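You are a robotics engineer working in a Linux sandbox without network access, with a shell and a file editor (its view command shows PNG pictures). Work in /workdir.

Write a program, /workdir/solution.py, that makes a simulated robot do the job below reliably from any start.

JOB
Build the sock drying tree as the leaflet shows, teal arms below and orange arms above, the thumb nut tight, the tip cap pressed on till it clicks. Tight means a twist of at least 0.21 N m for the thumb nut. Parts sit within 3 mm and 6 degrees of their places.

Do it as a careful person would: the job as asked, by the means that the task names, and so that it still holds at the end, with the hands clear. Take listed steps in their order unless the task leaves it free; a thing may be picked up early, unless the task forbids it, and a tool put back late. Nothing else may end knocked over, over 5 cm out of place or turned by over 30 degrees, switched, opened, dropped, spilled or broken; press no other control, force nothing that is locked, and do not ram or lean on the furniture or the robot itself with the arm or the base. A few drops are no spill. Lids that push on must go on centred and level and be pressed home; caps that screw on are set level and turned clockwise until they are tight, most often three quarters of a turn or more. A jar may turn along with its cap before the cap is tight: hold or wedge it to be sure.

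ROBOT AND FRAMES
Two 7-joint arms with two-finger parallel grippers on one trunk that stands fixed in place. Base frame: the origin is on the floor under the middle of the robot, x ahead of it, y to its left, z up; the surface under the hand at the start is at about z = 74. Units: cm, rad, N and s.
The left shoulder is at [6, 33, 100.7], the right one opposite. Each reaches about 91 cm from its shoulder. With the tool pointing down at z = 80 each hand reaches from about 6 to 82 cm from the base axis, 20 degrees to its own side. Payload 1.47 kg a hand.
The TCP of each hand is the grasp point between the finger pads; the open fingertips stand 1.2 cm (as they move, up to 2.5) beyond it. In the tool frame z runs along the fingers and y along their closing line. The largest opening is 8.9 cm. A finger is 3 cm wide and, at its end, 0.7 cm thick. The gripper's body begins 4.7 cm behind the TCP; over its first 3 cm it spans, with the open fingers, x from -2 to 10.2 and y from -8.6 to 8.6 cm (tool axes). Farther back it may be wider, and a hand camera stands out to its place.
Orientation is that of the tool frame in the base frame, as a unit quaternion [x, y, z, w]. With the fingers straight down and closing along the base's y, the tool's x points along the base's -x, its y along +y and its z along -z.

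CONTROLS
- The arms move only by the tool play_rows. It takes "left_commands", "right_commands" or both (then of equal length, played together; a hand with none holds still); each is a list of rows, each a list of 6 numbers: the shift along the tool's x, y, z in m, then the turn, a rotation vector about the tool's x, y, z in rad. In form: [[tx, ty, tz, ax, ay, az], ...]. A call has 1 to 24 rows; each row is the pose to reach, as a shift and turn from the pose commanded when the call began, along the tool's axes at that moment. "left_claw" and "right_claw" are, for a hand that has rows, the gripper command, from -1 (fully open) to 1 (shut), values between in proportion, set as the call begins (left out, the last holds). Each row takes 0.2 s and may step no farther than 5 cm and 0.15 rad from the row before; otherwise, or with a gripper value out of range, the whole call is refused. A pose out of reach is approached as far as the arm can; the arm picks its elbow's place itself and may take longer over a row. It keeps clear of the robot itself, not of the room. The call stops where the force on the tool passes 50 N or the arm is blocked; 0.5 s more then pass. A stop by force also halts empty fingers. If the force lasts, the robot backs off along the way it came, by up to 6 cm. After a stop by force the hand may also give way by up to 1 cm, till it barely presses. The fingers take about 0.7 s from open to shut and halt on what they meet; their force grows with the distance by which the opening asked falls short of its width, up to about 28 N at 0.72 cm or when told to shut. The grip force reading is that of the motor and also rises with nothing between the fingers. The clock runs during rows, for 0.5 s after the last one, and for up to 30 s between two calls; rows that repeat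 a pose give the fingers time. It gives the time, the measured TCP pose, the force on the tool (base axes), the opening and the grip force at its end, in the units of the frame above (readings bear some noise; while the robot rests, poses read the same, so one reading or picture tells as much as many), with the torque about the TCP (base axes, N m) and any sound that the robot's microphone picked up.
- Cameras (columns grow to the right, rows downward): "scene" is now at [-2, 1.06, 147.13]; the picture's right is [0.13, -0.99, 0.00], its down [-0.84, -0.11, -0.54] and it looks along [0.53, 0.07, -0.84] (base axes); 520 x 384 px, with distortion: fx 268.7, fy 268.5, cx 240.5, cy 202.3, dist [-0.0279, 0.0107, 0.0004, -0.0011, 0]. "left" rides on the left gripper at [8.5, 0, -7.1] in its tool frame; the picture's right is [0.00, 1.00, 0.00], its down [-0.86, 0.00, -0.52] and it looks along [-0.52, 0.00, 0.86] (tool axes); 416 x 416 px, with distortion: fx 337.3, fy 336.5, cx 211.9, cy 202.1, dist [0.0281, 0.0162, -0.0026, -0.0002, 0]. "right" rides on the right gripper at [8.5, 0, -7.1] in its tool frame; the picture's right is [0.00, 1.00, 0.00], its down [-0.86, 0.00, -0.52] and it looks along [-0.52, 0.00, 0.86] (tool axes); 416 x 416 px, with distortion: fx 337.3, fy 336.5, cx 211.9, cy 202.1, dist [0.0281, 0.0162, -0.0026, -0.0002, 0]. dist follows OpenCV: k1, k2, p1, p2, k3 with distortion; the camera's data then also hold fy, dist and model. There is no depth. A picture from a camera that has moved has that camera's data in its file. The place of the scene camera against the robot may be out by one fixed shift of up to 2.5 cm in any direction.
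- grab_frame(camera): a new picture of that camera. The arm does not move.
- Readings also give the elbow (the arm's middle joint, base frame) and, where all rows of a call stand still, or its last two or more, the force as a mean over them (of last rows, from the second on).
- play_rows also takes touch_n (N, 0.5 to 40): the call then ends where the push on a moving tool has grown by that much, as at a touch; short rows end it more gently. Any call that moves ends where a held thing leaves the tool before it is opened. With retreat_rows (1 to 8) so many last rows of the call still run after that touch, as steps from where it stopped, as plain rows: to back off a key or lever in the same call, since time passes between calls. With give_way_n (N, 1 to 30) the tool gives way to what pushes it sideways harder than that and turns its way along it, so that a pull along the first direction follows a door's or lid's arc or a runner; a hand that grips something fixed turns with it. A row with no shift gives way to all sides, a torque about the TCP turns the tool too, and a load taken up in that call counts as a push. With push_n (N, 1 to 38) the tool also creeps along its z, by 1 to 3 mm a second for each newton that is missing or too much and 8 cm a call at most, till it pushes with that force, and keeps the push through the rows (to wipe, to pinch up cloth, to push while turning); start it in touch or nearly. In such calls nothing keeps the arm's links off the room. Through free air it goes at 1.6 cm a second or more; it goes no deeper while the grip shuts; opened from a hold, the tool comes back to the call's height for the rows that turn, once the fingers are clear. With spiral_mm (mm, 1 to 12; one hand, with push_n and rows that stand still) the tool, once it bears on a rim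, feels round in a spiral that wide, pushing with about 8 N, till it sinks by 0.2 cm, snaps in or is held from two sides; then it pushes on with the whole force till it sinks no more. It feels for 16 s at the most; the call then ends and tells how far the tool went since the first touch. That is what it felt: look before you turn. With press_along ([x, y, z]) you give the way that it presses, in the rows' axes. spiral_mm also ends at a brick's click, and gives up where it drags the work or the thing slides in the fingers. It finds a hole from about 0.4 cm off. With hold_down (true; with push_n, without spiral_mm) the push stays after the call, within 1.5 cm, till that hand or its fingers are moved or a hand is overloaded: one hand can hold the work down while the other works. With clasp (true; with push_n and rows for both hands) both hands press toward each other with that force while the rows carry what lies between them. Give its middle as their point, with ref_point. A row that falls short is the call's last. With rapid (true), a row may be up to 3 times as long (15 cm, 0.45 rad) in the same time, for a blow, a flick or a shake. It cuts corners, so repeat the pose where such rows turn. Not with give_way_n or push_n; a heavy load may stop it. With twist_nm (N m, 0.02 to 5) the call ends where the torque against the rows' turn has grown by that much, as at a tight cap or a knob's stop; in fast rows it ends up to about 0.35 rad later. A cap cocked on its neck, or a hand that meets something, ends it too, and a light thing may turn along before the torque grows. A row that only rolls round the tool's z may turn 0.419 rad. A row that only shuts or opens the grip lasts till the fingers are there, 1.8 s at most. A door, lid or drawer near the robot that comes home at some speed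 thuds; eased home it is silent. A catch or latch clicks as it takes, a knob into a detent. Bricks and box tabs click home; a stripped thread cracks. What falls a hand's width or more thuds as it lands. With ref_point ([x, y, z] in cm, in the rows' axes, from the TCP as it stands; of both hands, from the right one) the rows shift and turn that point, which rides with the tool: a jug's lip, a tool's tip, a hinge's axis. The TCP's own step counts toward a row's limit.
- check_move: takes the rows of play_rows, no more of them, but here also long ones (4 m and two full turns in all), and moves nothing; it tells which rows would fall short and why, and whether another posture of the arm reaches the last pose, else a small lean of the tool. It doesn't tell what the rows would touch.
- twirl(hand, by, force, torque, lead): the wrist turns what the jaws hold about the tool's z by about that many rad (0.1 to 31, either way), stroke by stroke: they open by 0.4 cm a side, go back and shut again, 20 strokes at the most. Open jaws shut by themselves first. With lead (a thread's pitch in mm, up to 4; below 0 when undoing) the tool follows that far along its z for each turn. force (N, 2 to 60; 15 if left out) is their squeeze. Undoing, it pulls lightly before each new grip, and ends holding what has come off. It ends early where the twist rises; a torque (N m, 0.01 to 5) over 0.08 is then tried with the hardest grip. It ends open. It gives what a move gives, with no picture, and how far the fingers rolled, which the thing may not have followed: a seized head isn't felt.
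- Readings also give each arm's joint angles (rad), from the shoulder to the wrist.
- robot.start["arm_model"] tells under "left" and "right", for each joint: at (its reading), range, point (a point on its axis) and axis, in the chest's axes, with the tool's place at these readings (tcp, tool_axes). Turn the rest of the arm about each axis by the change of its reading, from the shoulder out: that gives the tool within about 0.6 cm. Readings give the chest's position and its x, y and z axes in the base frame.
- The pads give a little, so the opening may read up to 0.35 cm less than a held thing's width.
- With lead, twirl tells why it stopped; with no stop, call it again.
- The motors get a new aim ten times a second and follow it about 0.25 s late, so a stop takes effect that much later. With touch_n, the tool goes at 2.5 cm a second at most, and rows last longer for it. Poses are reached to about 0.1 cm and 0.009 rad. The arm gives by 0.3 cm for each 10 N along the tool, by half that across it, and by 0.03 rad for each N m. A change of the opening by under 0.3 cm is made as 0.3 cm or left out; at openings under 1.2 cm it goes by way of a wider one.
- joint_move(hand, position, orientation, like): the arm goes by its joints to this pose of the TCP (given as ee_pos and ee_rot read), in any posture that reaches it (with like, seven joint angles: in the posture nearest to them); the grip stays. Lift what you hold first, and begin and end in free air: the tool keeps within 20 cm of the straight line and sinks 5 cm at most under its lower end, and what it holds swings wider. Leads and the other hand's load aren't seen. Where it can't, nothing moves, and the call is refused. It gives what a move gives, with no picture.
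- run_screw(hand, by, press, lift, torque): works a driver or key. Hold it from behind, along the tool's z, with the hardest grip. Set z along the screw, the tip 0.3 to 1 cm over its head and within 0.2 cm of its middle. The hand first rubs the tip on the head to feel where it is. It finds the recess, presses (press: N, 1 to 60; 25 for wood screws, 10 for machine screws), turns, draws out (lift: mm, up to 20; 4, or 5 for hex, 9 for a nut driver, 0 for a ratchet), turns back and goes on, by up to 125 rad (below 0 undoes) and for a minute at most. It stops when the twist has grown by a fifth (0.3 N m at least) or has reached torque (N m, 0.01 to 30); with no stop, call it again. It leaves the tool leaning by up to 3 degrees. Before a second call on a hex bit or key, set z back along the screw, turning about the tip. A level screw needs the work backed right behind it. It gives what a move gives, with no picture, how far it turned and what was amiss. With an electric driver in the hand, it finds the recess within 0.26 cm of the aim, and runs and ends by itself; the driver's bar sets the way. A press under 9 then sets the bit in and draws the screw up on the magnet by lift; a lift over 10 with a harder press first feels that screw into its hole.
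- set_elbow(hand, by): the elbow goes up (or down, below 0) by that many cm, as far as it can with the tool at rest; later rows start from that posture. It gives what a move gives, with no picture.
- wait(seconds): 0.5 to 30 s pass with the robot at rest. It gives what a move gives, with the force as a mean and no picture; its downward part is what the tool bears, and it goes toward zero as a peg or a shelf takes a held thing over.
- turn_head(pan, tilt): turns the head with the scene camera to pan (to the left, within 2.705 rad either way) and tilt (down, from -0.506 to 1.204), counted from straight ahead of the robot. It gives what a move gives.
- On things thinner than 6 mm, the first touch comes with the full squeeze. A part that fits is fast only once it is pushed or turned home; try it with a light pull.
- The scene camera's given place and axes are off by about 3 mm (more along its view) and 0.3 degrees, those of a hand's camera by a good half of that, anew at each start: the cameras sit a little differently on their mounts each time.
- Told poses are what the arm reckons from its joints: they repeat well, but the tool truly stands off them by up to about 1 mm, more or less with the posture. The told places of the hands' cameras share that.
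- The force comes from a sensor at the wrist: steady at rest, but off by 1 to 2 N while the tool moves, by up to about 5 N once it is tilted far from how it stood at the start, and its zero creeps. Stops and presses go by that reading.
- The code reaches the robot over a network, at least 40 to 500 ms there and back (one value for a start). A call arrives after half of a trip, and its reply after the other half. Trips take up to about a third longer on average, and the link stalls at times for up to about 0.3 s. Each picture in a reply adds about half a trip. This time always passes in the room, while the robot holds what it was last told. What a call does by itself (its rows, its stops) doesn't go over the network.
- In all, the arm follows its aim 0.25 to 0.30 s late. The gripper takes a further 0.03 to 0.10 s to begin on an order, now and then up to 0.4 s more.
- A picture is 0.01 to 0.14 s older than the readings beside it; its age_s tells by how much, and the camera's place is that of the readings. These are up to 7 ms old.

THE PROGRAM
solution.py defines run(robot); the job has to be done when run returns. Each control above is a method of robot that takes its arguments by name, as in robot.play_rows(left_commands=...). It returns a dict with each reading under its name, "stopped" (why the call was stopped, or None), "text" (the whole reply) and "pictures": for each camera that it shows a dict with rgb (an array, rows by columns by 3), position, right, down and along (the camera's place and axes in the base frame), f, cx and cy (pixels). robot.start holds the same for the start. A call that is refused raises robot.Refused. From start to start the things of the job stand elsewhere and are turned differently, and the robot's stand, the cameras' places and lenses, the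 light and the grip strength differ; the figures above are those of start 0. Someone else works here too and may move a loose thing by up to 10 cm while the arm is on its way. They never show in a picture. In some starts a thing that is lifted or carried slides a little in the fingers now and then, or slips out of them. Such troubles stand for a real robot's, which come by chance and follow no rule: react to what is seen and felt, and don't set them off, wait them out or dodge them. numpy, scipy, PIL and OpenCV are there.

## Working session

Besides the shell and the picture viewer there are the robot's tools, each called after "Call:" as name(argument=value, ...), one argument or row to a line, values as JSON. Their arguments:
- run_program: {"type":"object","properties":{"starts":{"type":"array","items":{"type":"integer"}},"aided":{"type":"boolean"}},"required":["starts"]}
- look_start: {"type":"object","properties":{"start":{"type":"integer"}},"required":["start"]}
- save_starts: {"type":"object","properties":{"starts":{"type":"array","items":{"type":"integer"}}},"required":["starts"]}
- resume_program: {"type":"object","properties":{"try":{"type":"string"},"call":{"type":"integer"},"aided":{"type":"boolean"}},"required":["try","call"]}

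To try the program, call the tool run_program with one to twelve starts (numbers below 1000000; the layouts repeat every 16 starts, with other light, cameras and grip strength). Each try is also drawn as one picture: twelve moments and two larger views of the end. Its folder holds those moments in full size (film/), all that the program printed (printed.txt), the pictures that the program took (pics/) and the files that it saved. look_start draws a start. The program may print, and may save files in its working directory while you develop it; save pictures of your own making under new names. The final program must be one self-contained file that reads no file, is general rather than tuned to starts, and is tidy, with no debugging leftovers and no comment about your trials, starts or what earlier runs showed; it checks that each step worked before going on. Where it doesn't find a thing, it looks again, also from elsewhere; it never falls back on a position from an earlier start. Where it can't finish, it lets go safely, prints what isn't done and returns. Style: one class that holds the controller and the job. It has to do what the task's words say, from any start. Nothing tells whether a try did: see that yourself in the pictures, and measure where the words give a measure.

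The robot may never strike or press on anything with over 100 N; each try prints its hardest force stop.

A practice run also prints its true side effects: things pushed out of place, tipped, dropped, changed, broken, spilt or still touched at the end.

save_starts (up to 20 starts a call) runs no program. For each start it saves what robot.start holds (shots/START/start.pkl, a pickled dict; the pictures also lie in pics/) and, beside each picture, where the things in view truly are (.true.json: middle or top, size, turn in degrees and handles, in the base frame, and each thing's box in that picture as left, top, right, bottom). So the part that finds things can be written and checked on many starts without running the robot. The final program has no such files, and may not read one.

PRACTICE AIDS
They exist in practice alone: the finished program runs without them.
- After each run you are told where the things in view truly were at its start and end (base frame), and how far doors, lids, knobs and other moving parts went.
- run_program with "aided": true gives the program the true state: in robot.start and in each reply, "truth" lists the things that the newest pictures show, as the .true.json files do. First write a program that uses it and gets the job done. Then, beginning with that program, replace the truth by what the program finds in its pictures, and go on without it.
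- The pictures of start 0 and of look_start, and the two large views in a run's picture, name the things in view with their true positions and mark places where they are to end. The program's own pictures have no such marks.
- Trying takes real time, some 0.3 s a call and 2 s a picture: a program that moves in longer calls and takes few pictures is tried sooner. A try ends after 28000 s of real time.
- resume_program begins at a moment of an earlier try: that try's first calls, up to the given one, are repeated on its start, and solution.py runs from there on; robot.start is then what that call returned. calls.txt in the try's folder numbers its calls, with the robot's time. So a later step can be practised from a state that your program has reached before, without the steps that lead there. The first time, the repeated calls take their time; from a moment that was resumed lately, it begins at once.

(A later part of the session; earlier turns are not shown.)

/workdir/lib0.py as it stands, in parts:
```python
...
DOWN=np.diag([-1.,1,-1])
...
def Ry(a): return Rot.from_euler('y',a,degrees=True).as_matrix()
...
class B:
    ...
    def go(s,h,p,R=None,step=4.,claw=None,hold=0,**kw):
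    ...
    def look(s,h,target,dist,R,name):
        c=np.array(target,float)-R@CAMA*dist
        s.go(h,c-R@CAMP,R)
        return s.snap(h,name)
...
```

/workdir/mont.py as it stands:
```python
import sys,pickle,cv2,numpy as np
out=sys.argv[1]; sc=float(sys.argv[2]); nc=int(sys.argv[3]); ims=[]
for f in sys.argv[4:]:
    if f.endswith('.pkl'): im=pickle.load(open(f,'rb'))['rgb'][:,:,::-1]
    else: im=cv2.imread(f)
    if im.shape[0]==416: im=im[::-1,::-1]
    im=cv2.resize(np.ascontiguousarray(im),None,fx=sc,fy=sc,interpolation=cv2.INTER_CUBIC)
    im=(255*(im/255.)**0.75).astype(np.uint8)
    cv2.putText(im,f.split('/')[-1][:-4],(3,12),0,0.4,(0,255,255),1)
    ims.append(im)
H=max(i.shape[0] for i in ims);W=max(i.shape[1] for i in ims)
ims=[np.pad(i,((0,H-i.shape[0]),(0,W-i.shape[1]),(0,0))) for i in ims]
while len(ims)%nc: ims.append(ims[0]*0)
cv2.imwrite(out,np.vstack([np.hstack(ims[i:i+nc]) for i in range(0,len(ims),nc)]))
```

View /workdir/v/a.png

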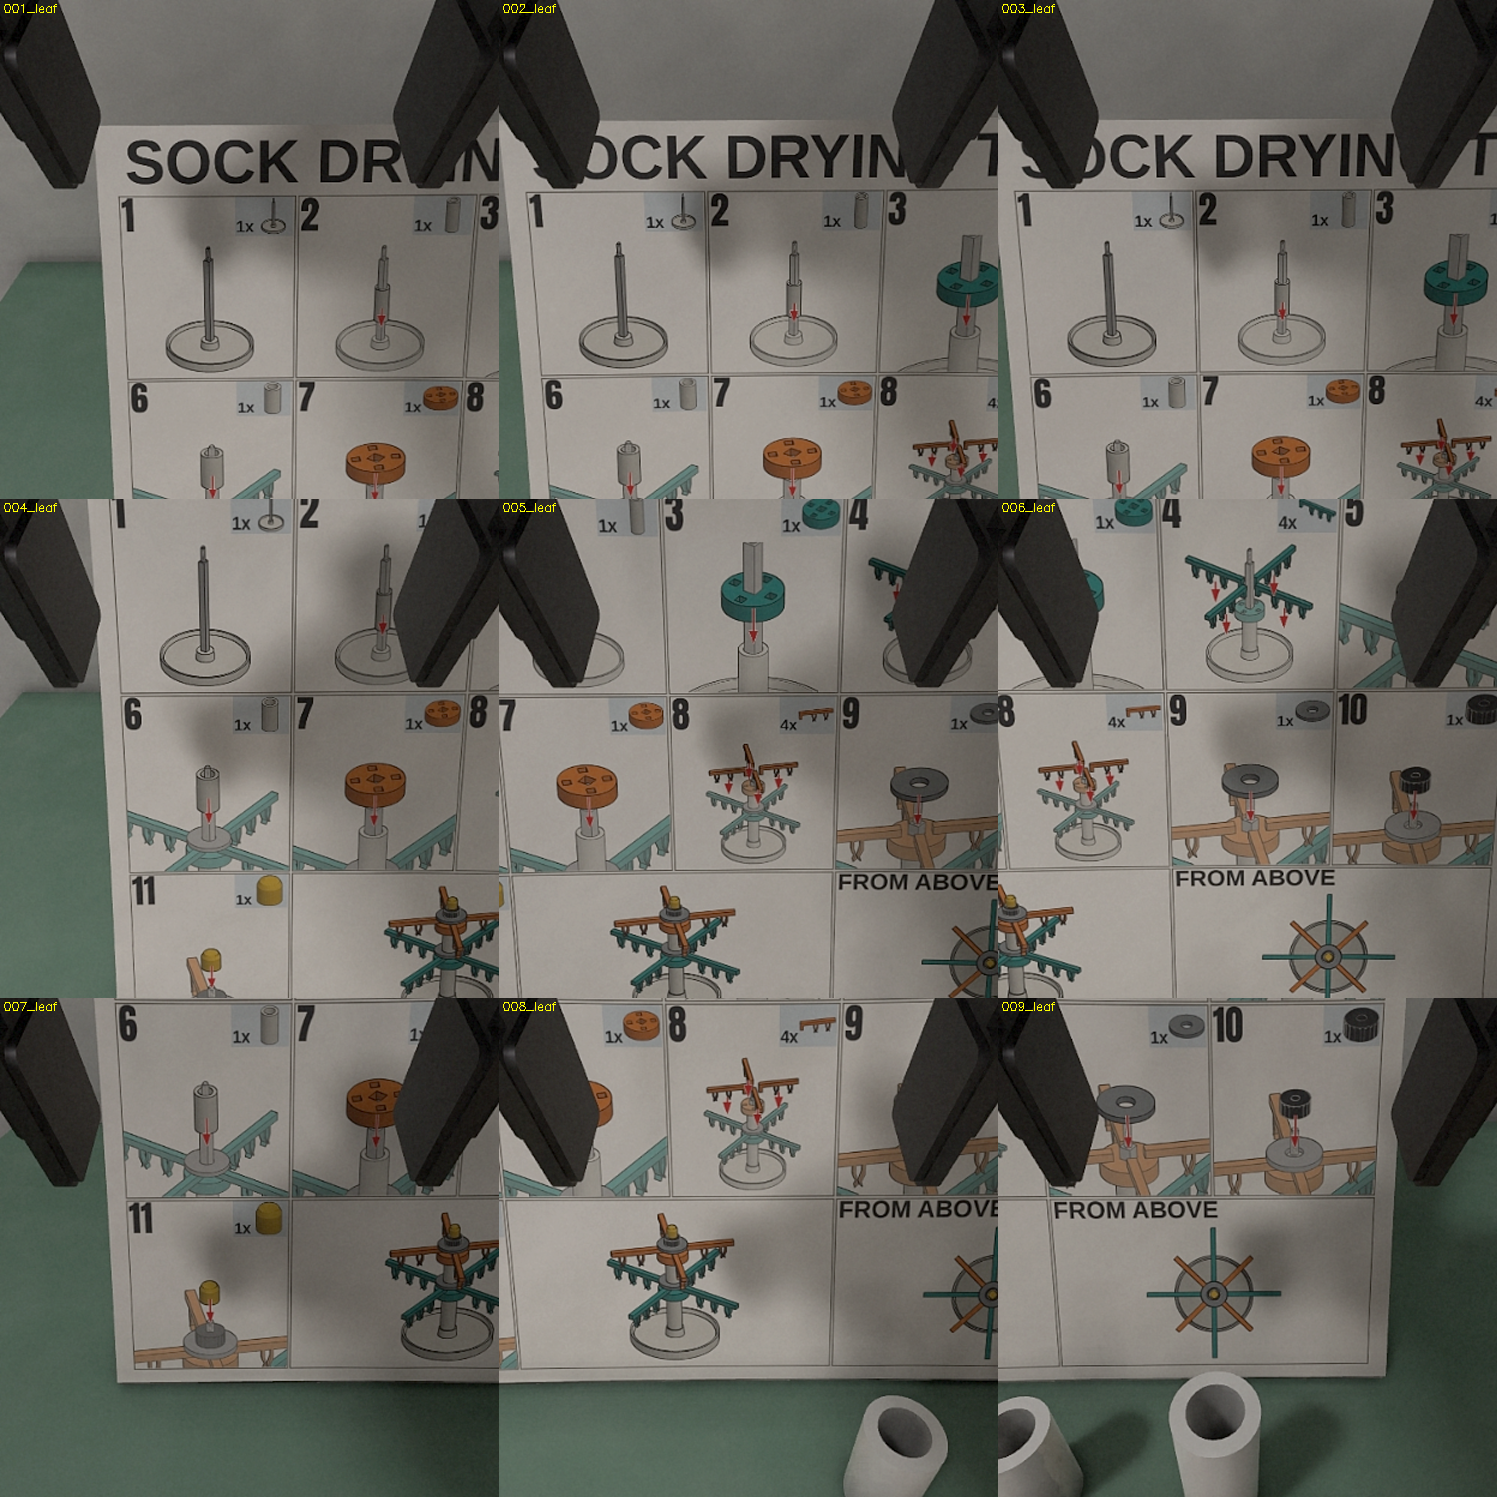

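```bash
cd /workdir && cat lib0.py > solution.py; cat >> solution.py <<'E'
def run(robot):
    b=B(robot)
    UP=Ry(31)@DOWN   # camera straight down
    b.go('right',[42,-30,110])
    b.go('left',[45,19,112])
    # pole
    px,py=48.8,-1.8
    b.look('left',[px,py,100],20,UP,'poletop')
    b.look('left',[px,py,100],15.5,UP,'poletop')
    b.look('left',[px,py,100],16,DOWN,'poletop')
    b.go('left',[36,5,108],DOWN)
    b.look('left',[px,py,96],19,Ry(-20)@DOWN,'poleside')
    b.look('left',[px,py,88],24,Ry(-20)@DOWN,'poleside')
    b.look('left',[px,py,79],24,Ry(-10)@DOWN,'poleside')
    b.go('left',[36,15,108],DOWN)
    b.look('left',[47.1,37.5,76],18,UP,'thub')
    b.look('left',[47.1,37.5,76],18,DOWN,'thub')
    b.look('left',[37.3,23.3,78],18,DOWN,'tarm')
    b.look('left',[37.3,23.3,78],18,Ry(-25)@DOWN,'tarm')
    b.look('left',[37.3,23.3,78],18,UP,'tarm')
    b.look('left',[59.3,20.7,77],17,DOWN,'disc')
    b.go('left',[40,15,105],DOWN)
    b.look('left',[35,5,76.5],15,DOWN,'cap')
    b.look('left',[35,5,76.5],17,UP,'cap')
    b.look('left',[35.2,-3.5,76.5],15,DOWN,'nut')
    b.look('left',[35.2,-3.5,76.5],17,UP,'nut')
    b.go('left',[30,15,105],DOWN)
    b.go('left',[40,30,108],DOWN)
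    b.look('right',[55.8,-36.2,76.5],17,UP,'ohub')
    b.look('right',[55.8,-36.2,76.5],16,DOWN,'ohub')
    b.look('right',[37.3,-25.3,78],17,DOWN,'oarm')
    b.look('right',[37.3,-25.3,78],17,Ry(-25)@DOWN,'oarm')
    b.look('right',[37.3,-25.3,78],17,UP,'oarm')
    b.look('right',[59.3,-24.3,77],17,UP,'disc')
    b.go('right',[62,-20,105],DOWN)
    b.look('right',[66.2,-7.1,81.5],17,UP,'spacer')
E
```

```text
(no output)
```

Call:
run_program(
  starts=[4],
)

```text
start 4: the program ran to its end; ended at 81 s after 54 calls; force stops 0; side effects: none; picture: runs/004_start4/film.png
truly, at the start (base frame, cm): long spacer middle [66.2, -7.1, 77.7], turned -31.0 degrees; teal hub middle [47.1, 37.5, 75.9], turned -82.0 degrees; teal clip arm middle [37.3, 23.3, 77.5], turned 90.0 degrees; teal clip arm middle [41.8, 23.3, 77.5], turned 90.0 degrees; teal clip arm middle [46.3, 23.3, 77.5], turned 90.0 degrees; teal clip arm middle [50.8, 23.3, 77.5], turned 90.0 degrees; lock disc middle [59.3, 22.7, 76.3], turned -90.0 degrees; short spacer middle [66.9, 0.4, 76.5], turned -127.0 degrees; orange hub middle [55.8, -36.2, 76.0], turned -149.0 degrees; orange clip arm middle [37.3, -25.3, 77.5], turned -90.0 degrees; orange clip arm middle [41.8, -25.3, 77.5], turned -90.0 degrees; orange clip arm middle [46.3, -25.3, 77.5], turned -90.0 degrees; orange clip arm middle [50.8, -25.3, 77.5], turned -90.0 degrees; lock disc middle [59.3, -26.3, 76.3], turned -90.0 degrees; thumb nut middle [35.2, -3.5, 75.9], turned -6.0 degrees; yellow tip cap middle [35.0, 5.0, 76.2], turned 171.0 degrees
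truly, at the end (base frame, cm): long spacer middle [66.2, -7.1, 77.7], turned -31.0 degrees; teal hub middle [47.1, 37.5, 75.9], turned -82.0 degrees; teal clip arm middle [37.3, 23.3, 77.5], turned 90.0 degrees; teal clip arm middle [41.8, 23.3, 77.5], turned 90.0 degrees; teal clip arm middle [46.3, 23.3, 77.5], turned 90.0 degrees; teal clip arm middle [50.8, 23.3, 77.5], turned 90.0 degrees; lock disc middle [59.3, 22.7, 76.3], turned -90.0 degrees; short spacer middle [66.9, 0.4, 76.5], turned -127.0 degrees; orange hub middle [55.8, -36.2, 76.0], turned -149.0 degrees; orange clip arm middle [37.3, -25.3, 77.5], turned -90.0 degrees; orange clip arm middle [41.8, -25.3, 77.5], turned -90.0 degrees; orange clip arm middle [46.3, -25.3, 77.5], turned -90.0 degrees; orange clip arm middle [50.8, -25.3, 77.5], turned -90.0 degrees; lock disc middle [59.3, -26.3, 76.3], turned -90.0 degrees; thumb nut middle [35.2, -3.5, 75.9], turned -6.0 degrees; yellow tip cap middle [35.0, 5.0, 76.2], turned 171.0 degrees
STOP None 5.352755119288681
STOP None 7.087614335011512
STOP None 13.038476238044645
```

```bash
cd /workdir && python3 mont.py v/a.png 1.1 4 runs/004_start4/00[0-9]*.pkl runs/004_start4/01[01]*.pkl; python3 mont.py v/b.png 1.1 4 runs/004_start4/01[2-9]*.pkl runs/004_start4/02*.pkl; python3 -c "
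import pickle,glob
for f in sorted(glob.glob('runs/004_start4/*.pkl')):
    p=pickle.load(open(f,'rb')); print(f[-16:],p['position'],p['along'])"
```

```text
/000_poletop.pkl [ 45.56   3.21 119.9 ] [ 1.348e-01  1.000e-04 -9.909e-01]
/001_poletop.pkl [ 45.59   3.12 119.69] [ 0.1279 -0.0021 -0.9918]
/002_poletop.pkl [ 40.51  -1.78 113.72] [ 0.5166  0.0016 -0.8562]
003_poleside.pkl [ 34.02  -1.82 107.93] [ 7.759e-01  6.000e-04 -6.308e-01]
004_poleside.pkl [ 30.09  -1.71 102.95] [ 0.7817  0.0012 -0.6237]
005_poleside.pkl [33.03 -1.77 97.08] [ 0.6611  0.     -0.7504]
rt4/006_thub.pkl [47.18 37.54 94.  ] [ 8.5e-03  9.0e-04 -1.0e+00]
rt4/007_thub.pkl [37.97 37.6  91.47] [ 0.5185 -0.0027 -0.8551]
rt4/008_tarm.pkl [28.06 23.43 93.38] [ 0.5179 -0.003  -0.8554]
rt4/009_tarm.pkl [22.45 23.46 88.02] [ 0.8304 -0.0035 -0.5572]
rt4/010_tarm.pkl [37.4  23.29 95.99] [ 0.0031  0.0056 -1.    ]
rt4/011_disc.pkl [50.62 20.69 91.58] [ 0.5188 -0.0009 -0.8549]
art4/012_cap.pkl [27.37  5.15 89.31] [ 5.185e-01 -8.000e-04 -8.552e-01]
art4/013_cap.pkl [35.02  5.07 93.53] [ 9.e-04  2.e-04 -1.e+00]
art4/014_nut.pkl [27.48 -3.38 89.27] [ 0.522  -0.0039 -0.8529]
art4/015_nut.pkl [35.09 -3.48 93.56] [ 0.0052 -0.0049 -1.    ]
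rt4/016_ohub.pkl [ 55.61 -36.29  93.41] [ 4.5e-03  7.0e-04 -1.0e+00]
rt4/017_ohub.pkl [ 47.44 -36.21  90.08] [ 5.186e-01 -1.000e-04 -8.550e-01]
rt4/018_oarm.pkl [ 28.49 -25.42  92.49] [ 5.171e-01 -5.000e-04 -8.560e-01]
rt4/019_oarm.pkl [ 23.17 -25.26  87.33] [ 0.8311 -0.0041 -0.5562]
rt4/020_oarm.pkl [ 37.12 -25.37  94.91] [ 0.0077  0.0026 -1.    ]
rt4/021_disc.pkl [ 59.2  -24.52  94.05] [-3.0e-04  3.7e-03 -1.0e+00]
4/022_spacer.pkl [ 58.54 -14.65 106.36] [ 0.3107  0.0033 -0.9505]
```

View /workdir/v/a.png

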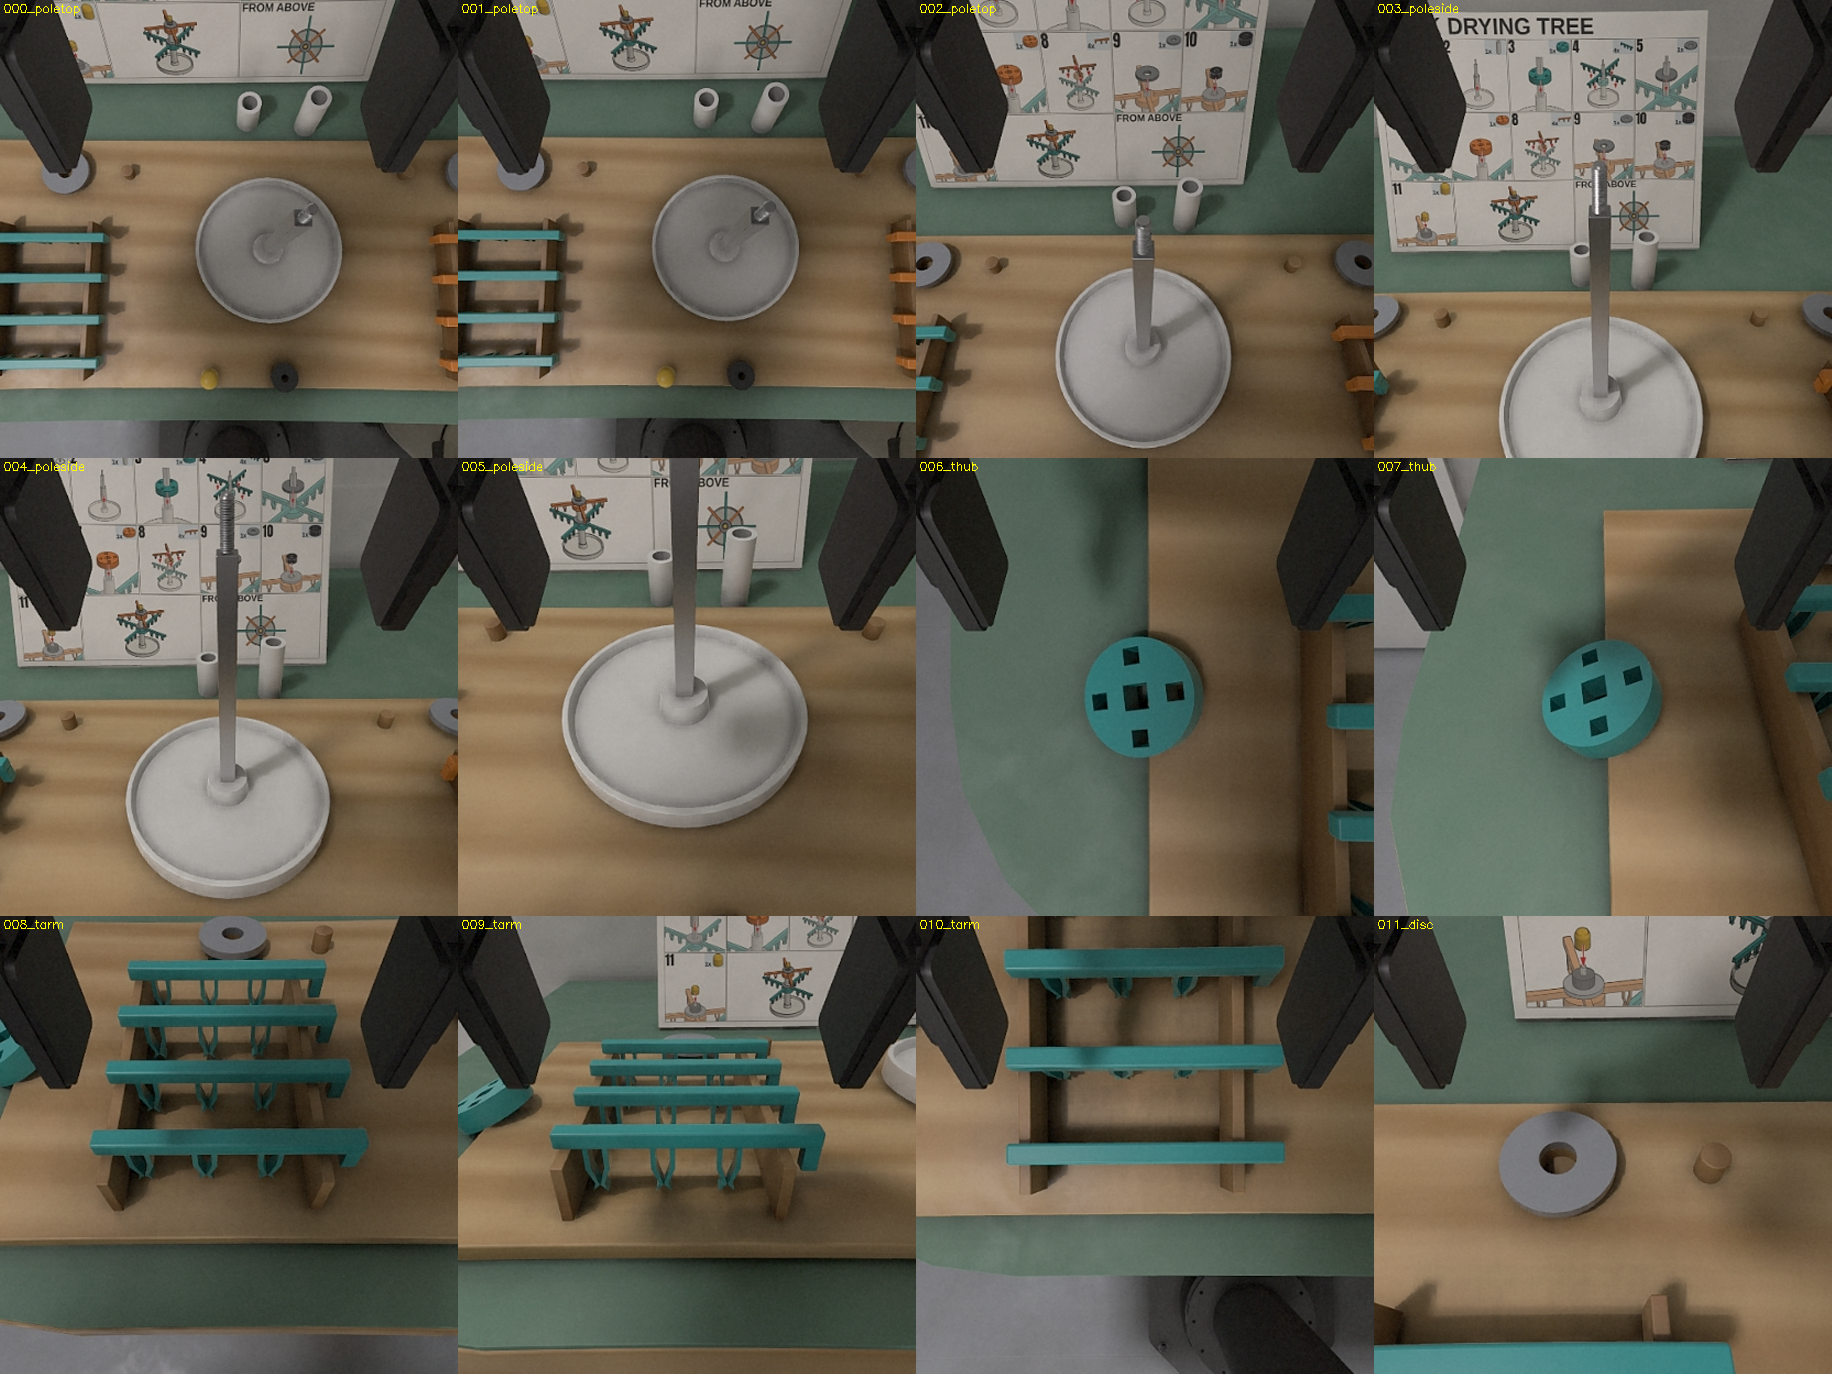

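View /workdir/v/b.png

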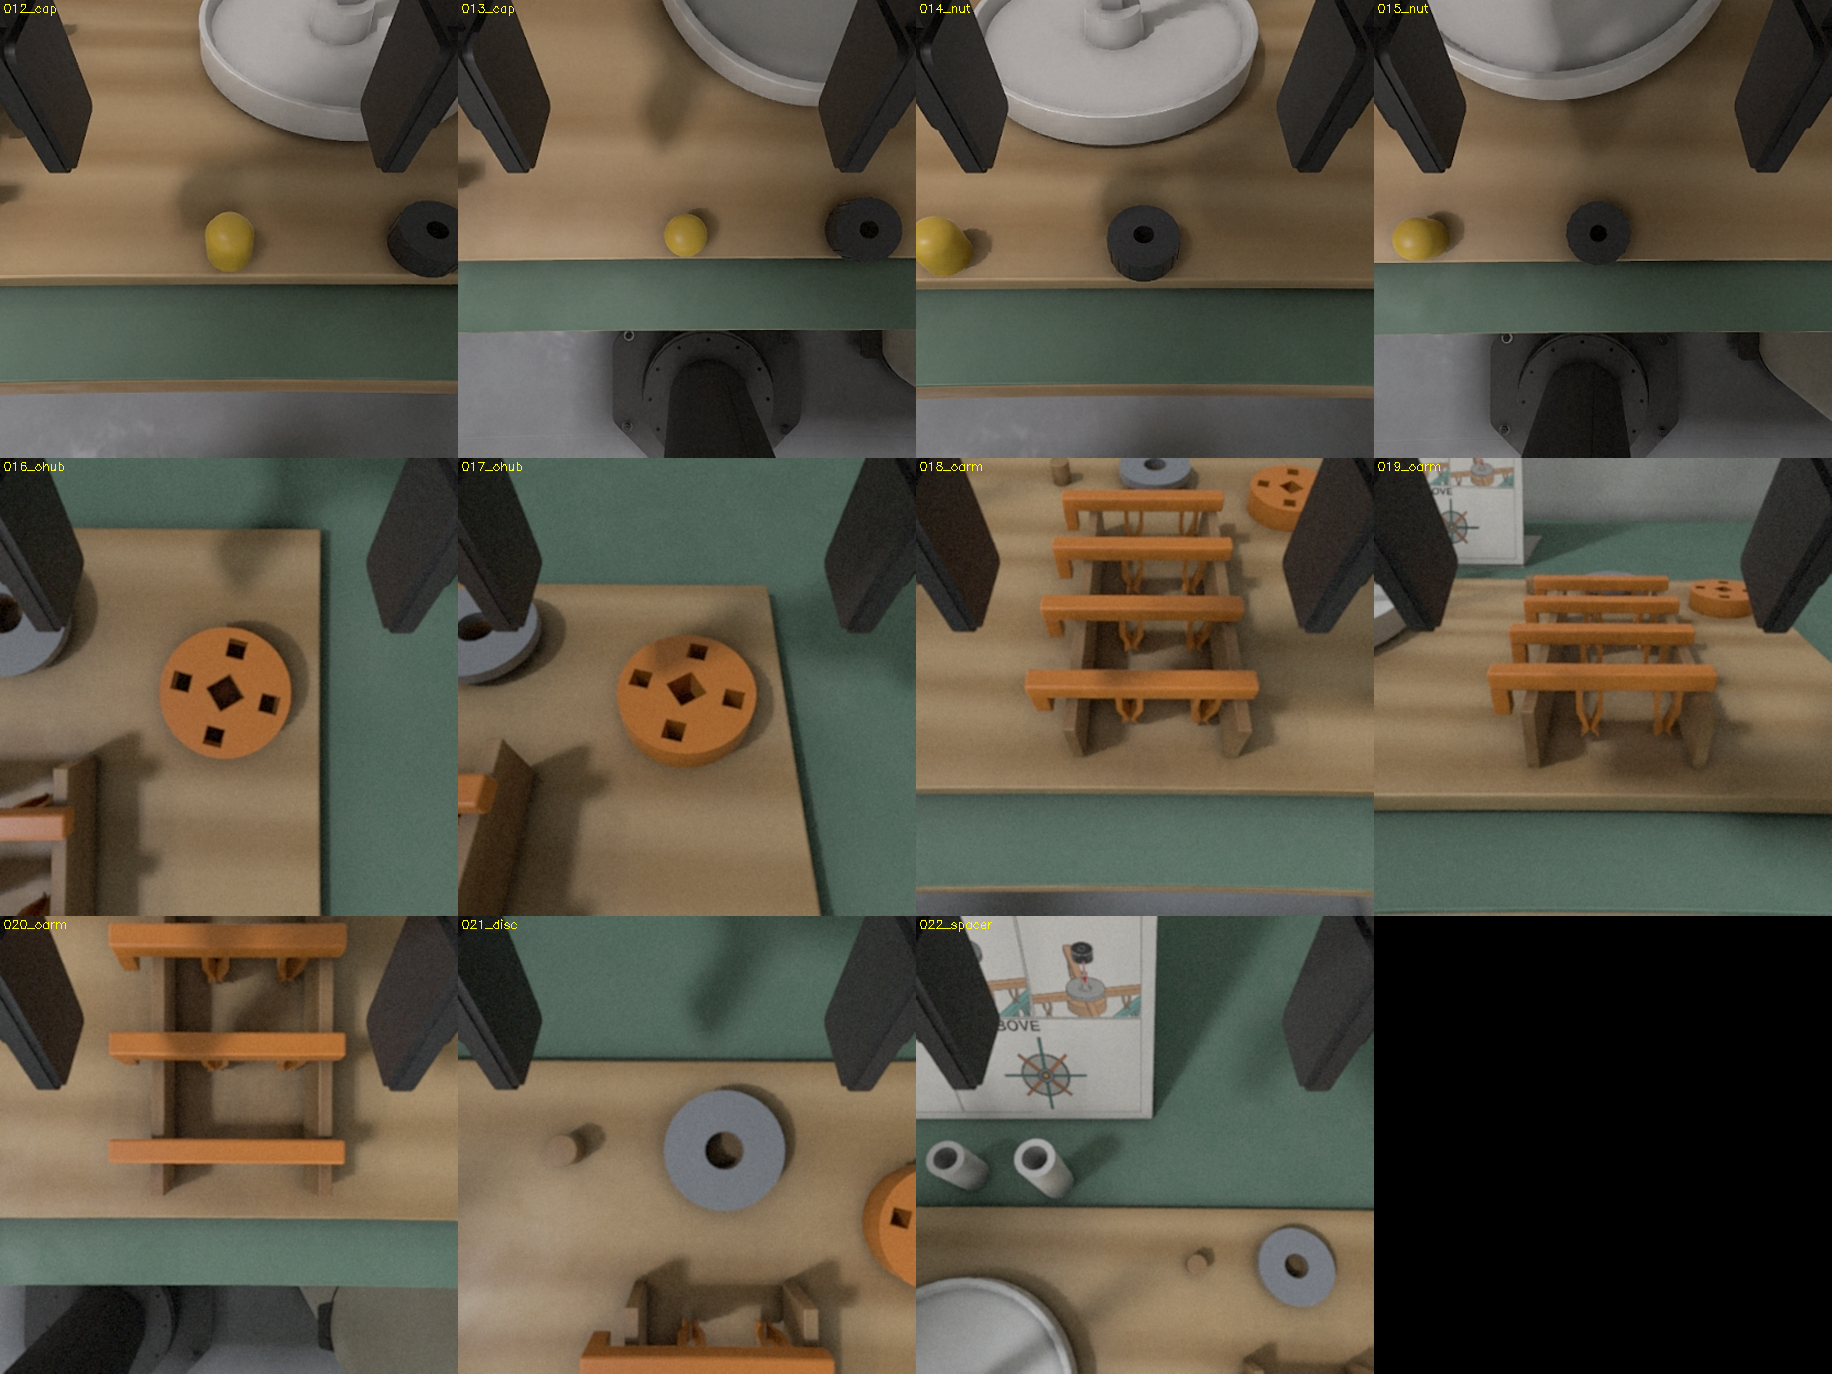

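```bash
cd /workdir
cat > crop.py <<'E'
import sys,pickle,cv2,numpy as np
def crop(f,u,v,w,h,sc):
    im=pickle.load(open(f,'rb'))['rgb'][::-1,::-1,::-1]
    c=im[max(0,v-h//2):v+h//2,max(0,u-w//2):u+w//2]
    c=cv2.resize(np.ascontiguousarray(c),None,fx=sc,fy=sc,interpolation=cv2.INTER_CUBIC)
    return (255*(c/255.)**0.7).astype(np.uint8)
E
python3 -c "
from crop import *
d='runs/004_start4/'
a=[crop(d+'002_poletop.pkl',206,220,80,80,5),crop(d+'003_poleside.pkl',206,175,80,80,5),crop(d+'004_poleside.pkl',206,62,80,80,5),crop(d+'006_thub.pkl',206,216,134,134,3)[:400,:400]]
b=[crop(d+'009_tarm.pkl',300,215,100,100,4),crop(d+'009_tarm.pkl',130,220,100,100,4),crop(d+'019_oarm.pkl',150,225,100,100,4),crop(d+'011_disc.pkl',166,224,134,134,3)[:400,:400]]
cv2.imwrite('v/a.png',np.vstack([np.hstack(a),np.hstack(b)]))"
```

```text
(no output)
```

View /workdir/v/a.png

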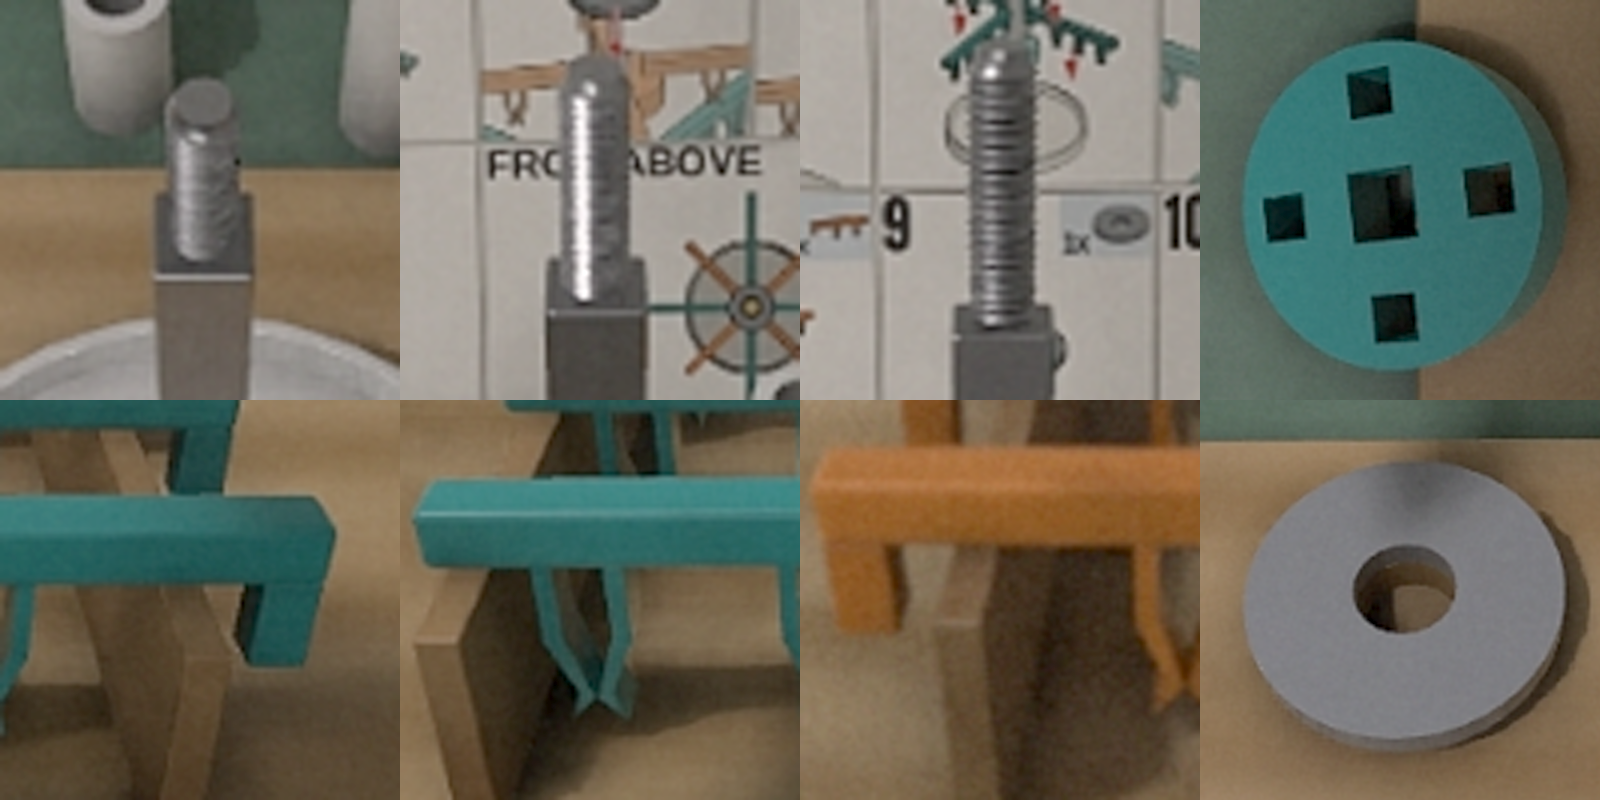

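```bash
cd /workdir
cat > vis.py <<'E'
import math
from types import SimpleNamespace as Record
import cv2
import numpy as np
from scipy.spatial.transform import Rotation

X, Y, Z = np.eye(3)

def unit(v):
    v = np.asarray(v, float)
    return v / (np.linalg.norm(v, axis=-1, keepdims=True) + 1e-12)

def pose(position=(0, 0, 0), rotation=None):
    t = np.eye(4)
    t[:3, 3] = position
    if rotation is not None:
        t[:3, :3] = rotation
    return t

def turn(axis, degrees):
    return cv2.Rodrigues(np.asarray(axis, float) * math.radians(degrees))[0]

def twist(step):
    return pose(step[:3], cv2.Rodrigues(np.asarray(step[3:6], float))[0])

def inverse(t):
    return pose(-t[:3, :3].T @ t[:3, 3], t[:3, :3].T)

def apply(t, points):
    return np.asarray(points) @ t[:3, :3].T + t[:3, 3]

def segment(p, q, a, b, bevel=0.0, pitch=0.2):
    p, q = np.asarray(p, float), np.asarray(q, float)
    n = max(2, round(np.linalg.norm(q - p) / pitch))
    s = (np.arange(n)[:, None] + 0.9) / (n + 0.8)
    return np.hstack([p + s * (q - p), np.tile([*unit(q - p), *a, *b, bevel], (n, 1))])

def ring(radius, z, up, side=1, bevel=0.0, pitch=0.2):
    n = max(20, round(2 * math.pi * radius / pitch))
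    out = np.array([[math.cos(a), math.sin(a), 0] for a in np.arange(n) * 2 * math.pi / n])
    return np.hstack([out * (radius - side * bevel) + Z * (z - up * bevel), np.cross(Z, out), np.tile(Z * up, (n, 1)), out * side, np.full((n, 1), bevel)])

def box_edges(lo, hi, bevel=0.0, pitch=0.2, skip=()):
    ends = {-1: np.add(lo, bevel), 1: np.subtract(hi, bevel)}
    rows = []
    for i, j, k in ((0, 1, 2), (1, 0, 2), (2, 0, 1)):
        for sj in (-1, 1):
            for sk in (-1, 1):
                if (j, sj) in skip or (k, sk) in skip: continue
                p = ends[-1].copy()
                p[j], p[k] = ends[sj][j], ends[sk][k]
                q = p.copy()
                q[i] = ends[1][i]
                rows.append(segment(p, q, np.eye(3)[k] * sk, np.eye(3)[j] * sj, bevel, pitch))
    return np.vstack(rows)

def square_rim(centre, width, degrees, up):
    rows = []
    for k in range(4):
        out, along = turn(Z, degrees + 90 * k)[:, :2].T
        middle = np.add(centre, out * width / 2)
        rows.append(segment(middle - along * width / 2, middle + along * width / 2, Z * up, -out, pitch=0.15))
    return np.vstack(rows)

def block(lo, hi):
    return Record(round=False, frame=pose(np.add(lo, hi) / 2), half=np.subtract(hi, lo) / 2)

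def drum(radius, z0, z1):
    return Record(round=True, frame=pose(Z * (z0 + z1) / 2), half=np.array([radius, radius, (z1 - z0) / 2]))

def wall(radius, z0, z1, pitch=0.2):
    z = np.linspace(z0, z1, max(3, round((z1 - z0) / pitch)) + 2)[1:-1]
    return np.array([[radius, h, 1, 0] for h in z])

def hidden(points, eye, solids):
    out = np.zeros(len(points), bool)
    for s in solids:
        back = inverse(s.frame)
        p = apply(back, points)
        d = apply(back, eye) - p + 1e-9
        t1, t2 = (-s.half - p) / d, (s.half - p) / d
        near, far = np.minimum(t1, t2), np.maximum(t1, t2)
        if s.round:
            a, b = (d[:, :2] ** 2).sum(1), (p[:, :2] * d[:, :2]).sum(1)
            root = np.sqrt(np.maximum(b * b - a * ((p[:, :2] ** 2).sum(1) - s.half[0] ** 2), 0))
            near[:, :2], far[:, :2] = ((-b - root) / a)[:, None], ((-b + root) / a)[:, None]
        out |= np.maximum(near.max(1), 0) < np.minimum(far.min(1), 1) - 1e-4
    return out

def contour(shape, eye):
    e = shape.edges
    p, t, a, b, bevel = e[:, :3], e[:, 3:6], e[:, 6:9], e[:, 9:12], e[:, 12:]
    v = unit(eye - p)
    fa, fb = (a * v).sum(1), (b * v).sum(1)
    n = unit(np.cross(t, v))
    outline = fa * fb < 0
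    crease = (fa > 0.1) & (fb > 0.1)
    n *= np.where((n * np.where(outline[:, None], a + b, b)).sum(1) < 0, -1, 1)[:, None]
    p = p + bevel * np.where(outline[:, None], n, unit(a + b))
    lift = unit(a + b)
    keep = outline | crease
    parts = [(p[keep], t[keep], n[keep], outline[keep], lift[keep], np.nonzero(keep)[0])]
    if len(shape.profile):
        r, z, nr, nz = shape.profile.T
        reach = max(math.hypot(eye[0], eye[1]), 1e-6)
        c = (r * nr + (z - eye[2]) * nz) / (nr * reach)
        ok = np.abs(c) < 1
        for sign in (-1, 1):
            angle = math.atan2(eye[1], eye[0]) + sign * np.arccos(c[ok])
            out = np.stack([np.cos(angle), np.sin(angle), 0 * angle], 1)
            q, m = out * r[ok, None] + Z * z[ok, None], out * nr[ok, None] + Z * nz[ok, None]
            parts.append((q, unit(np.cross(m, eye - q)), m, np.ones(len(q), bool), m, len(e)+np.nonzero(ok)[0]))
    p, t, n, outline, lift, idx = (np.concatenate(c) for c in zip(*parts))
    seen = ~hidden(p + 0.06 * lift, eye, shape.solids)
    return p[seen], t[seen], n[seen], outline[seen], idx[seen]

def make_view(picture, fix=np.eye(4)):
    axes = np.array([picture[k] for k in ('right', 'down', 'along')], float).T
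    told = pose(picture['position'], Rotation.from_matrix(axes).as_matrix())
    rgb = np.asarray(picture['rgb'], np.float32)
    return Record(told=told, frame=told @ fix, f=np.array([picture['f'], picture.get('fy', picture['f'])]),
                  c=np.array([picture['cx'], picture['cy']]), dist=np.array(picture.get('dist', np.zeros(5)), float), rgb=rgb,
                  smooth=cv2.GaussianBlur(rgb, (0, 0), 0.6))

def project(view, points):
    q = apply(inverse(view.frame), points)
    x, y = (q[..., :2] / np.maximum(q[..., 2:], 0.5)).T
    k1, k2, p1, p2, k3 = view.dist
    r2 = np.minimum(x * x + y * y, 2.0)
    gain = 1 + r2 * (k1 + r2 * (k2 + r2 * k3))
    return np.array([x * gain + 2 * p1 * x * y + p2 * (r2 + 2 * x * x), y * gain + 2 * p2 * x * y + p1 * (r2 + 2 * y * y)]).T * view.f + view.c

def sample(image, px):
    px = px.astype(np.float32)
    return cv2.remap(image, px[..., 0], px[..., 1], cv2.INTER_CUBIC, borderMode=cv2.BORDER_REPLICATE)

def find_edges(view, shape, t, reach, others=()):
    eye = view.frame[:3, 3]
    p, tan, n, outline, idx = contour(shape, apply(inverse(t), eye))
    w = apply(t, p)
    px = project(view, w)
    along = unit(project(view, apply(t, p + 0.01 * tan)) - px)
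    normal = along[:, ::-1] * [1, -1]
    normal *= np.sign(((project(view, apply(t, p + 0.01 * n)) - px) * normal).sum(1))[:, None]
    size = np.array(view.rgb.shape[1::-1])
    ok = (px > 4).all(1) & (px < size - 5).all(1) & ~hidden(w, eye, others)
    p, px, normal, along, outline, idx = p[ok], px[ok], normal[ok], along[ok], outline[ok], idx[ok]
    s = np.arange(-reach - 1, reach + 1.1, 0.5)
    line = px[:, None] + s[None, :, None] * normal[:, None]
    prof = sum(sample(view.smooth, line + k * along[:, None]) for k in (-1, 0, 1)) / 3
    g = np.linalg.norm(prof[:, 2:] - prof[:, :-2], axis=2)
    peak = (g[:, 1:-1] >= g[:, 2:]) & (g[:, 1:-1] > g[:, :-2])
    score = peak * g[:, 1:-1] * np.exp(-0.5 * (s[2:-2] / (0.7*reach)) ** 2)
    k = score.argmax(1) + 1
    i = np.arange(len(k))
    l, m, r = g[i, k - 1], g[i, k], g[i, k + 1]
    off = s[k + 1] + 0.25 * (l - r) / np.minimum(l - 2 * m + r, -1e-6)
    weight = np.clip((m - 2) / 8, 0, 1) * (score.max(1) > 0)
    off=np.where(weight>0,off,0)
    return Record(p=p, px=px + off[:, None] * normal, normal=normal, weight=weight, outline=outline, idx=idx, off=off)
E
cat > meas.py <<'E'
from vis import *
import pickle,sys
from scipy.optimize import least_squares
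NOP=np.zeros((0,4))
def hub(R,w,sw,sr,ang,h=1.6):
    e=[ring(R,h/2,1),ring(R,-h/2,-1),square_rim(Z*h/2,w,0,1)]
    for k in range(4): e.append(square_rim(turn(Z,ang+90*k)@X*sr+Z*h/2,sw,ang,1))
    return Record(edges=np.vstack(e),profile=wall(R,-h/2,h/2),solids=[drum(R,-h/2,h/2)])
def tube(R,r,h):
    return Record(edges=np.vstack([ring(R,h/2,1),ring(R,-h/2,-1),ring(r,h/2,1,-1)]),profile=wall(R,-h/2,h/2),solids=[drum(R,-h/2,h/2)])
def draw(view,shape,t,sc=3,pad=15):
    p=contour(shape,apply(inverse(t),view.frame[:3,3]))[0]
    px=project(view,apply(t,p))
    lo=np.clip(px.min(0)-pad,0,415).astype(int);hi=np.clip(px.max(0)+pad,0,415).astype(int)
    im=(255*(view.rgb[lo[1]:hi[1],lo[0]:hi[0],::-1]/255)**0.7).astype(np.uint8)
    im=cv2.resize(im,None,fx=sc,fy=sc,interpolation=cv2.INTER_CUBIC)
    for q in px:
        c=(q-lo+0.5)*sc-0.5; cv2.circle(im,(int(c[0]*16),int(c[1]*16)),10,(0,0,255),-1,cv2.LINE_AA,4)
    return np.ascontiguousarray(im[::-1,::-1])
def sheet(ims,f,W=1600):
    rows=[];cur=[];w=0
    for i in ims:
        if w+i.shape[1]>W and cur: rows.append(cur);cur=[];w=0
        cur.append(i);w+=i.shape[1]
    rows.append(cur); out=[]
    for r in rows:
        H=max(i.shape[0] for i in r); a=np.hstack([np.pad(i,((0,H-i.shape[0]),(0,0),(0,0))) for i in r]); out.append(a)
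    W=max(a.shape[1] for a in out)
    cv2.imwrite(f,np.vstack([np.pad(a,((0,0),(0,W-a.shape[1]),(0,0))) for a in out]))
def load(n,d='runs/004_start4'):
    import glob
    return make_view(pickle.load(open(glob.glob(f'{d}/{n:03d}_*.pkl')[0],'rb')))
def solve(views,build,par,t,free,reaches=(8,5,3,2,2),shift=True):
    par=np.array(par,float); sh=np.zeros((len(views),3)); base=[v.frame.copy() for v in views]
    for it,reach in enumerate(reaches):
        sp=build(*par); ms=[find_edges(v,sp,t,reach) for v in views]
        fr=free if it>0 else []
        cs=[]
        for v,m in zip(views,ms):
            cs.append(apply(inverse(t),v.frame[:3,3]))
        def res(x):
            pp=par.copy(); pp[fr]+=x[6:6+len(fr)]; s=build(*pp); tt=t@twist(x[:6]); out=[x[:6]*0.3]
            for k,(v,m) in enumerate(zip(views,ms)):
                d=sh[k]+x[6+len(fr)+3*k:][:3]; v.frame=pose(d)@base[k]; out.append(d*(10 if shift else 1000))
                p=m.p
                if len(fr) and len(s.edges)==len(sp.edges) and len(s.profile)==len(sp.profile):
                    p=p.copy(); e=m.idx<len(s.edges); p[e]+=(s.edges-sp.edges)[m.idx[e],:3]
                    j=m.idx[~e]-len(s.edges); dp=(s.profile-sp.profile)[j]; p[~e]+=unit(p[~e]*[1,1,0])*dp[:,:1]+Z*dp[:,1:2]
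                out.append(((project(v,apply(tt,p))-m.px)*m.normal).sum(1)*m.weight)
            return np.concatenate(out)
        r=least_squares(res,np.zeros(6+len(fr)+3*len(views)),loss='cauchy',f_scale=reach/5,diff_step=None)
        x=r.x; rr=res(x); t=t@twist(x[:6]); par[fr]+=x[6:6+len(fr)]; sh+=x[6+len(fr):].reshape(-1,3)
    print('par',par.round(3),'pos',t[:3,3].round(2),'z',t[:3,2].round(3),'yaw',round(math.degrees(math.atan2(t[1,0],t[0,0])),1),'mad',np.median(abs(rr)).round(3),'sh',abs(sh).max().round(3))
    return par,t,[draw(v,build(*par),t) for v in views]
if __name__=='__main__':
    ims=[]
    ims+=solve([load(6),load(7)],hub,[2.9,1.26,.85,1.95,0],pose([47.1,37.5,75.9],turn(X,-24)@turn(Z,8)),[1,2,3])[2]
    ims+=solve([load(16),load(17)],hub,[2.8,1.26,.85,1.95,45],pose([55.8,-36.2,76],turn(Z,-149)),[1,2,3])[2]
    ims+=solve([load(21)],tube,[2.8,.9,.6],pose([59.3,-26.3,76.3]),[1])[2]
    ims+=solve([load(11)],tube,[2.8,.9,.6],pose([59.3,22.7,76.3]),[1])[2]
    ims+=solve([load(14),load(15)],tube,[1.5,.4,1.4],pose([35.2,-3.5,75.9]),[0,1,2])[2]
    ims+=solve([load(8,'runs/003_start4'),load(9,'runs/003_start4'),load(3)],tube,[1.4,.9,7.5],pose([66.2,-7.1,77.75]),[1])[2]
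    sheet(ims,'v/a.png')
E
python3 meas.py
```

```text
par [2.9   1.267 0.845 2.003 0.   ] pos [47.34 37.42 75.46] z [0.002 0.417 0.909] yaw 6.2 mad 0.057 sh 0.211
par [ 2.8    1.948  1.389  1.115 45.   ] pos [ 55.67 -36.36  76.53] z [-0.008 -0.002  1.   ] yaw -149.9 mad 0.085 sh 0.288
par [2.8   0.885 0.6  ] pos [ 59.19 -26.42  76.55] z [-0.021 -0.003  1.   ] yaw -1.9 mad 0.079 sh 0.0
par [2.8   0.904 0.6  ] pos [59.56 22.58 75.93] z [0.002 0.003 1.   ] yaw -1.3 mad 0.06 sh 0.0
par [1.48  0.418 1.247] pos [35.24 -3.6  75.93] z [0.03  0.008 1.   ] yaw -2.4 mad 0.137 sh 0.038Traceback (most recent call last):
  File "/workdir/meas.py", line 62, in <module>
    ims+=solve([load(8,'runs/003_start4'),load(9,'runs/003_start4'),load(3)],tube,[1.4,.9,7.5],pose([66.2,-7.1,77.75]),[1])[2]
         ~~~~~^^^^^^^^^^^^^^^^^^^^^^^^^^^^^^^^^^^^^^^^^^^^^^^^^^^^^^^^^^^^^^^^^^^^^^^^^^^^^^^^^^^^^^^^^^^^^^^^^^^^^^^^^^^^^
  File "/workdir/meas.py", line 36, in solve
    sp=build(*par); ms=[find_edges(v,sp,t,reach) for v in views]
                        ~~~~~~~~~~^^^^^^^^^^^^^^
  File "/workdir/vis.py", line 150, in find_edges
    prof = sum(sample(view.smooth, line + k * along[:, None]) for k in (-1, 0, 1)) / 3
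           ~~~^^^^^^^^^^^^^^^^^^^^^^^^^^^^^^^^^^^^^^^^^^^^^^^^^^^^^^^^^^^^^^^^^^^^
  File "/workdir/vis.py", line 150, in <genexpr>
    prof = sum(sample(view.smooth, line + k * along[:, None]) for k in (-1, 0, 1)) / 3
               ~~~~~~^^^^^^^^^^^^^^^^^^^^^^^^^^^^^^^^^^^^^^^^
  File "/workdir/vis.py", line 135, in sample
    return cv2.remap(image, px[..., 0], px[..., 1], cv2.INTER_CUBIC, borderMode=cv2.BORDER_REPLICATE)
           ~~~~~~~~~^^^^^^^^^^^^^^^^^^^^^^^^^^^^^^^^^^^^^^^^^^^^^^^^^^^^^^^^^^^^^^^^^^^^^^^^^^^^^^^^^
cv2.error: OpenCV(4.12.0) /io/opencv/modules/imgproc/src/imgwarp.cpp:1703: error: (-215:Assertion failed) !_map1.empty() in function 'remap'
```

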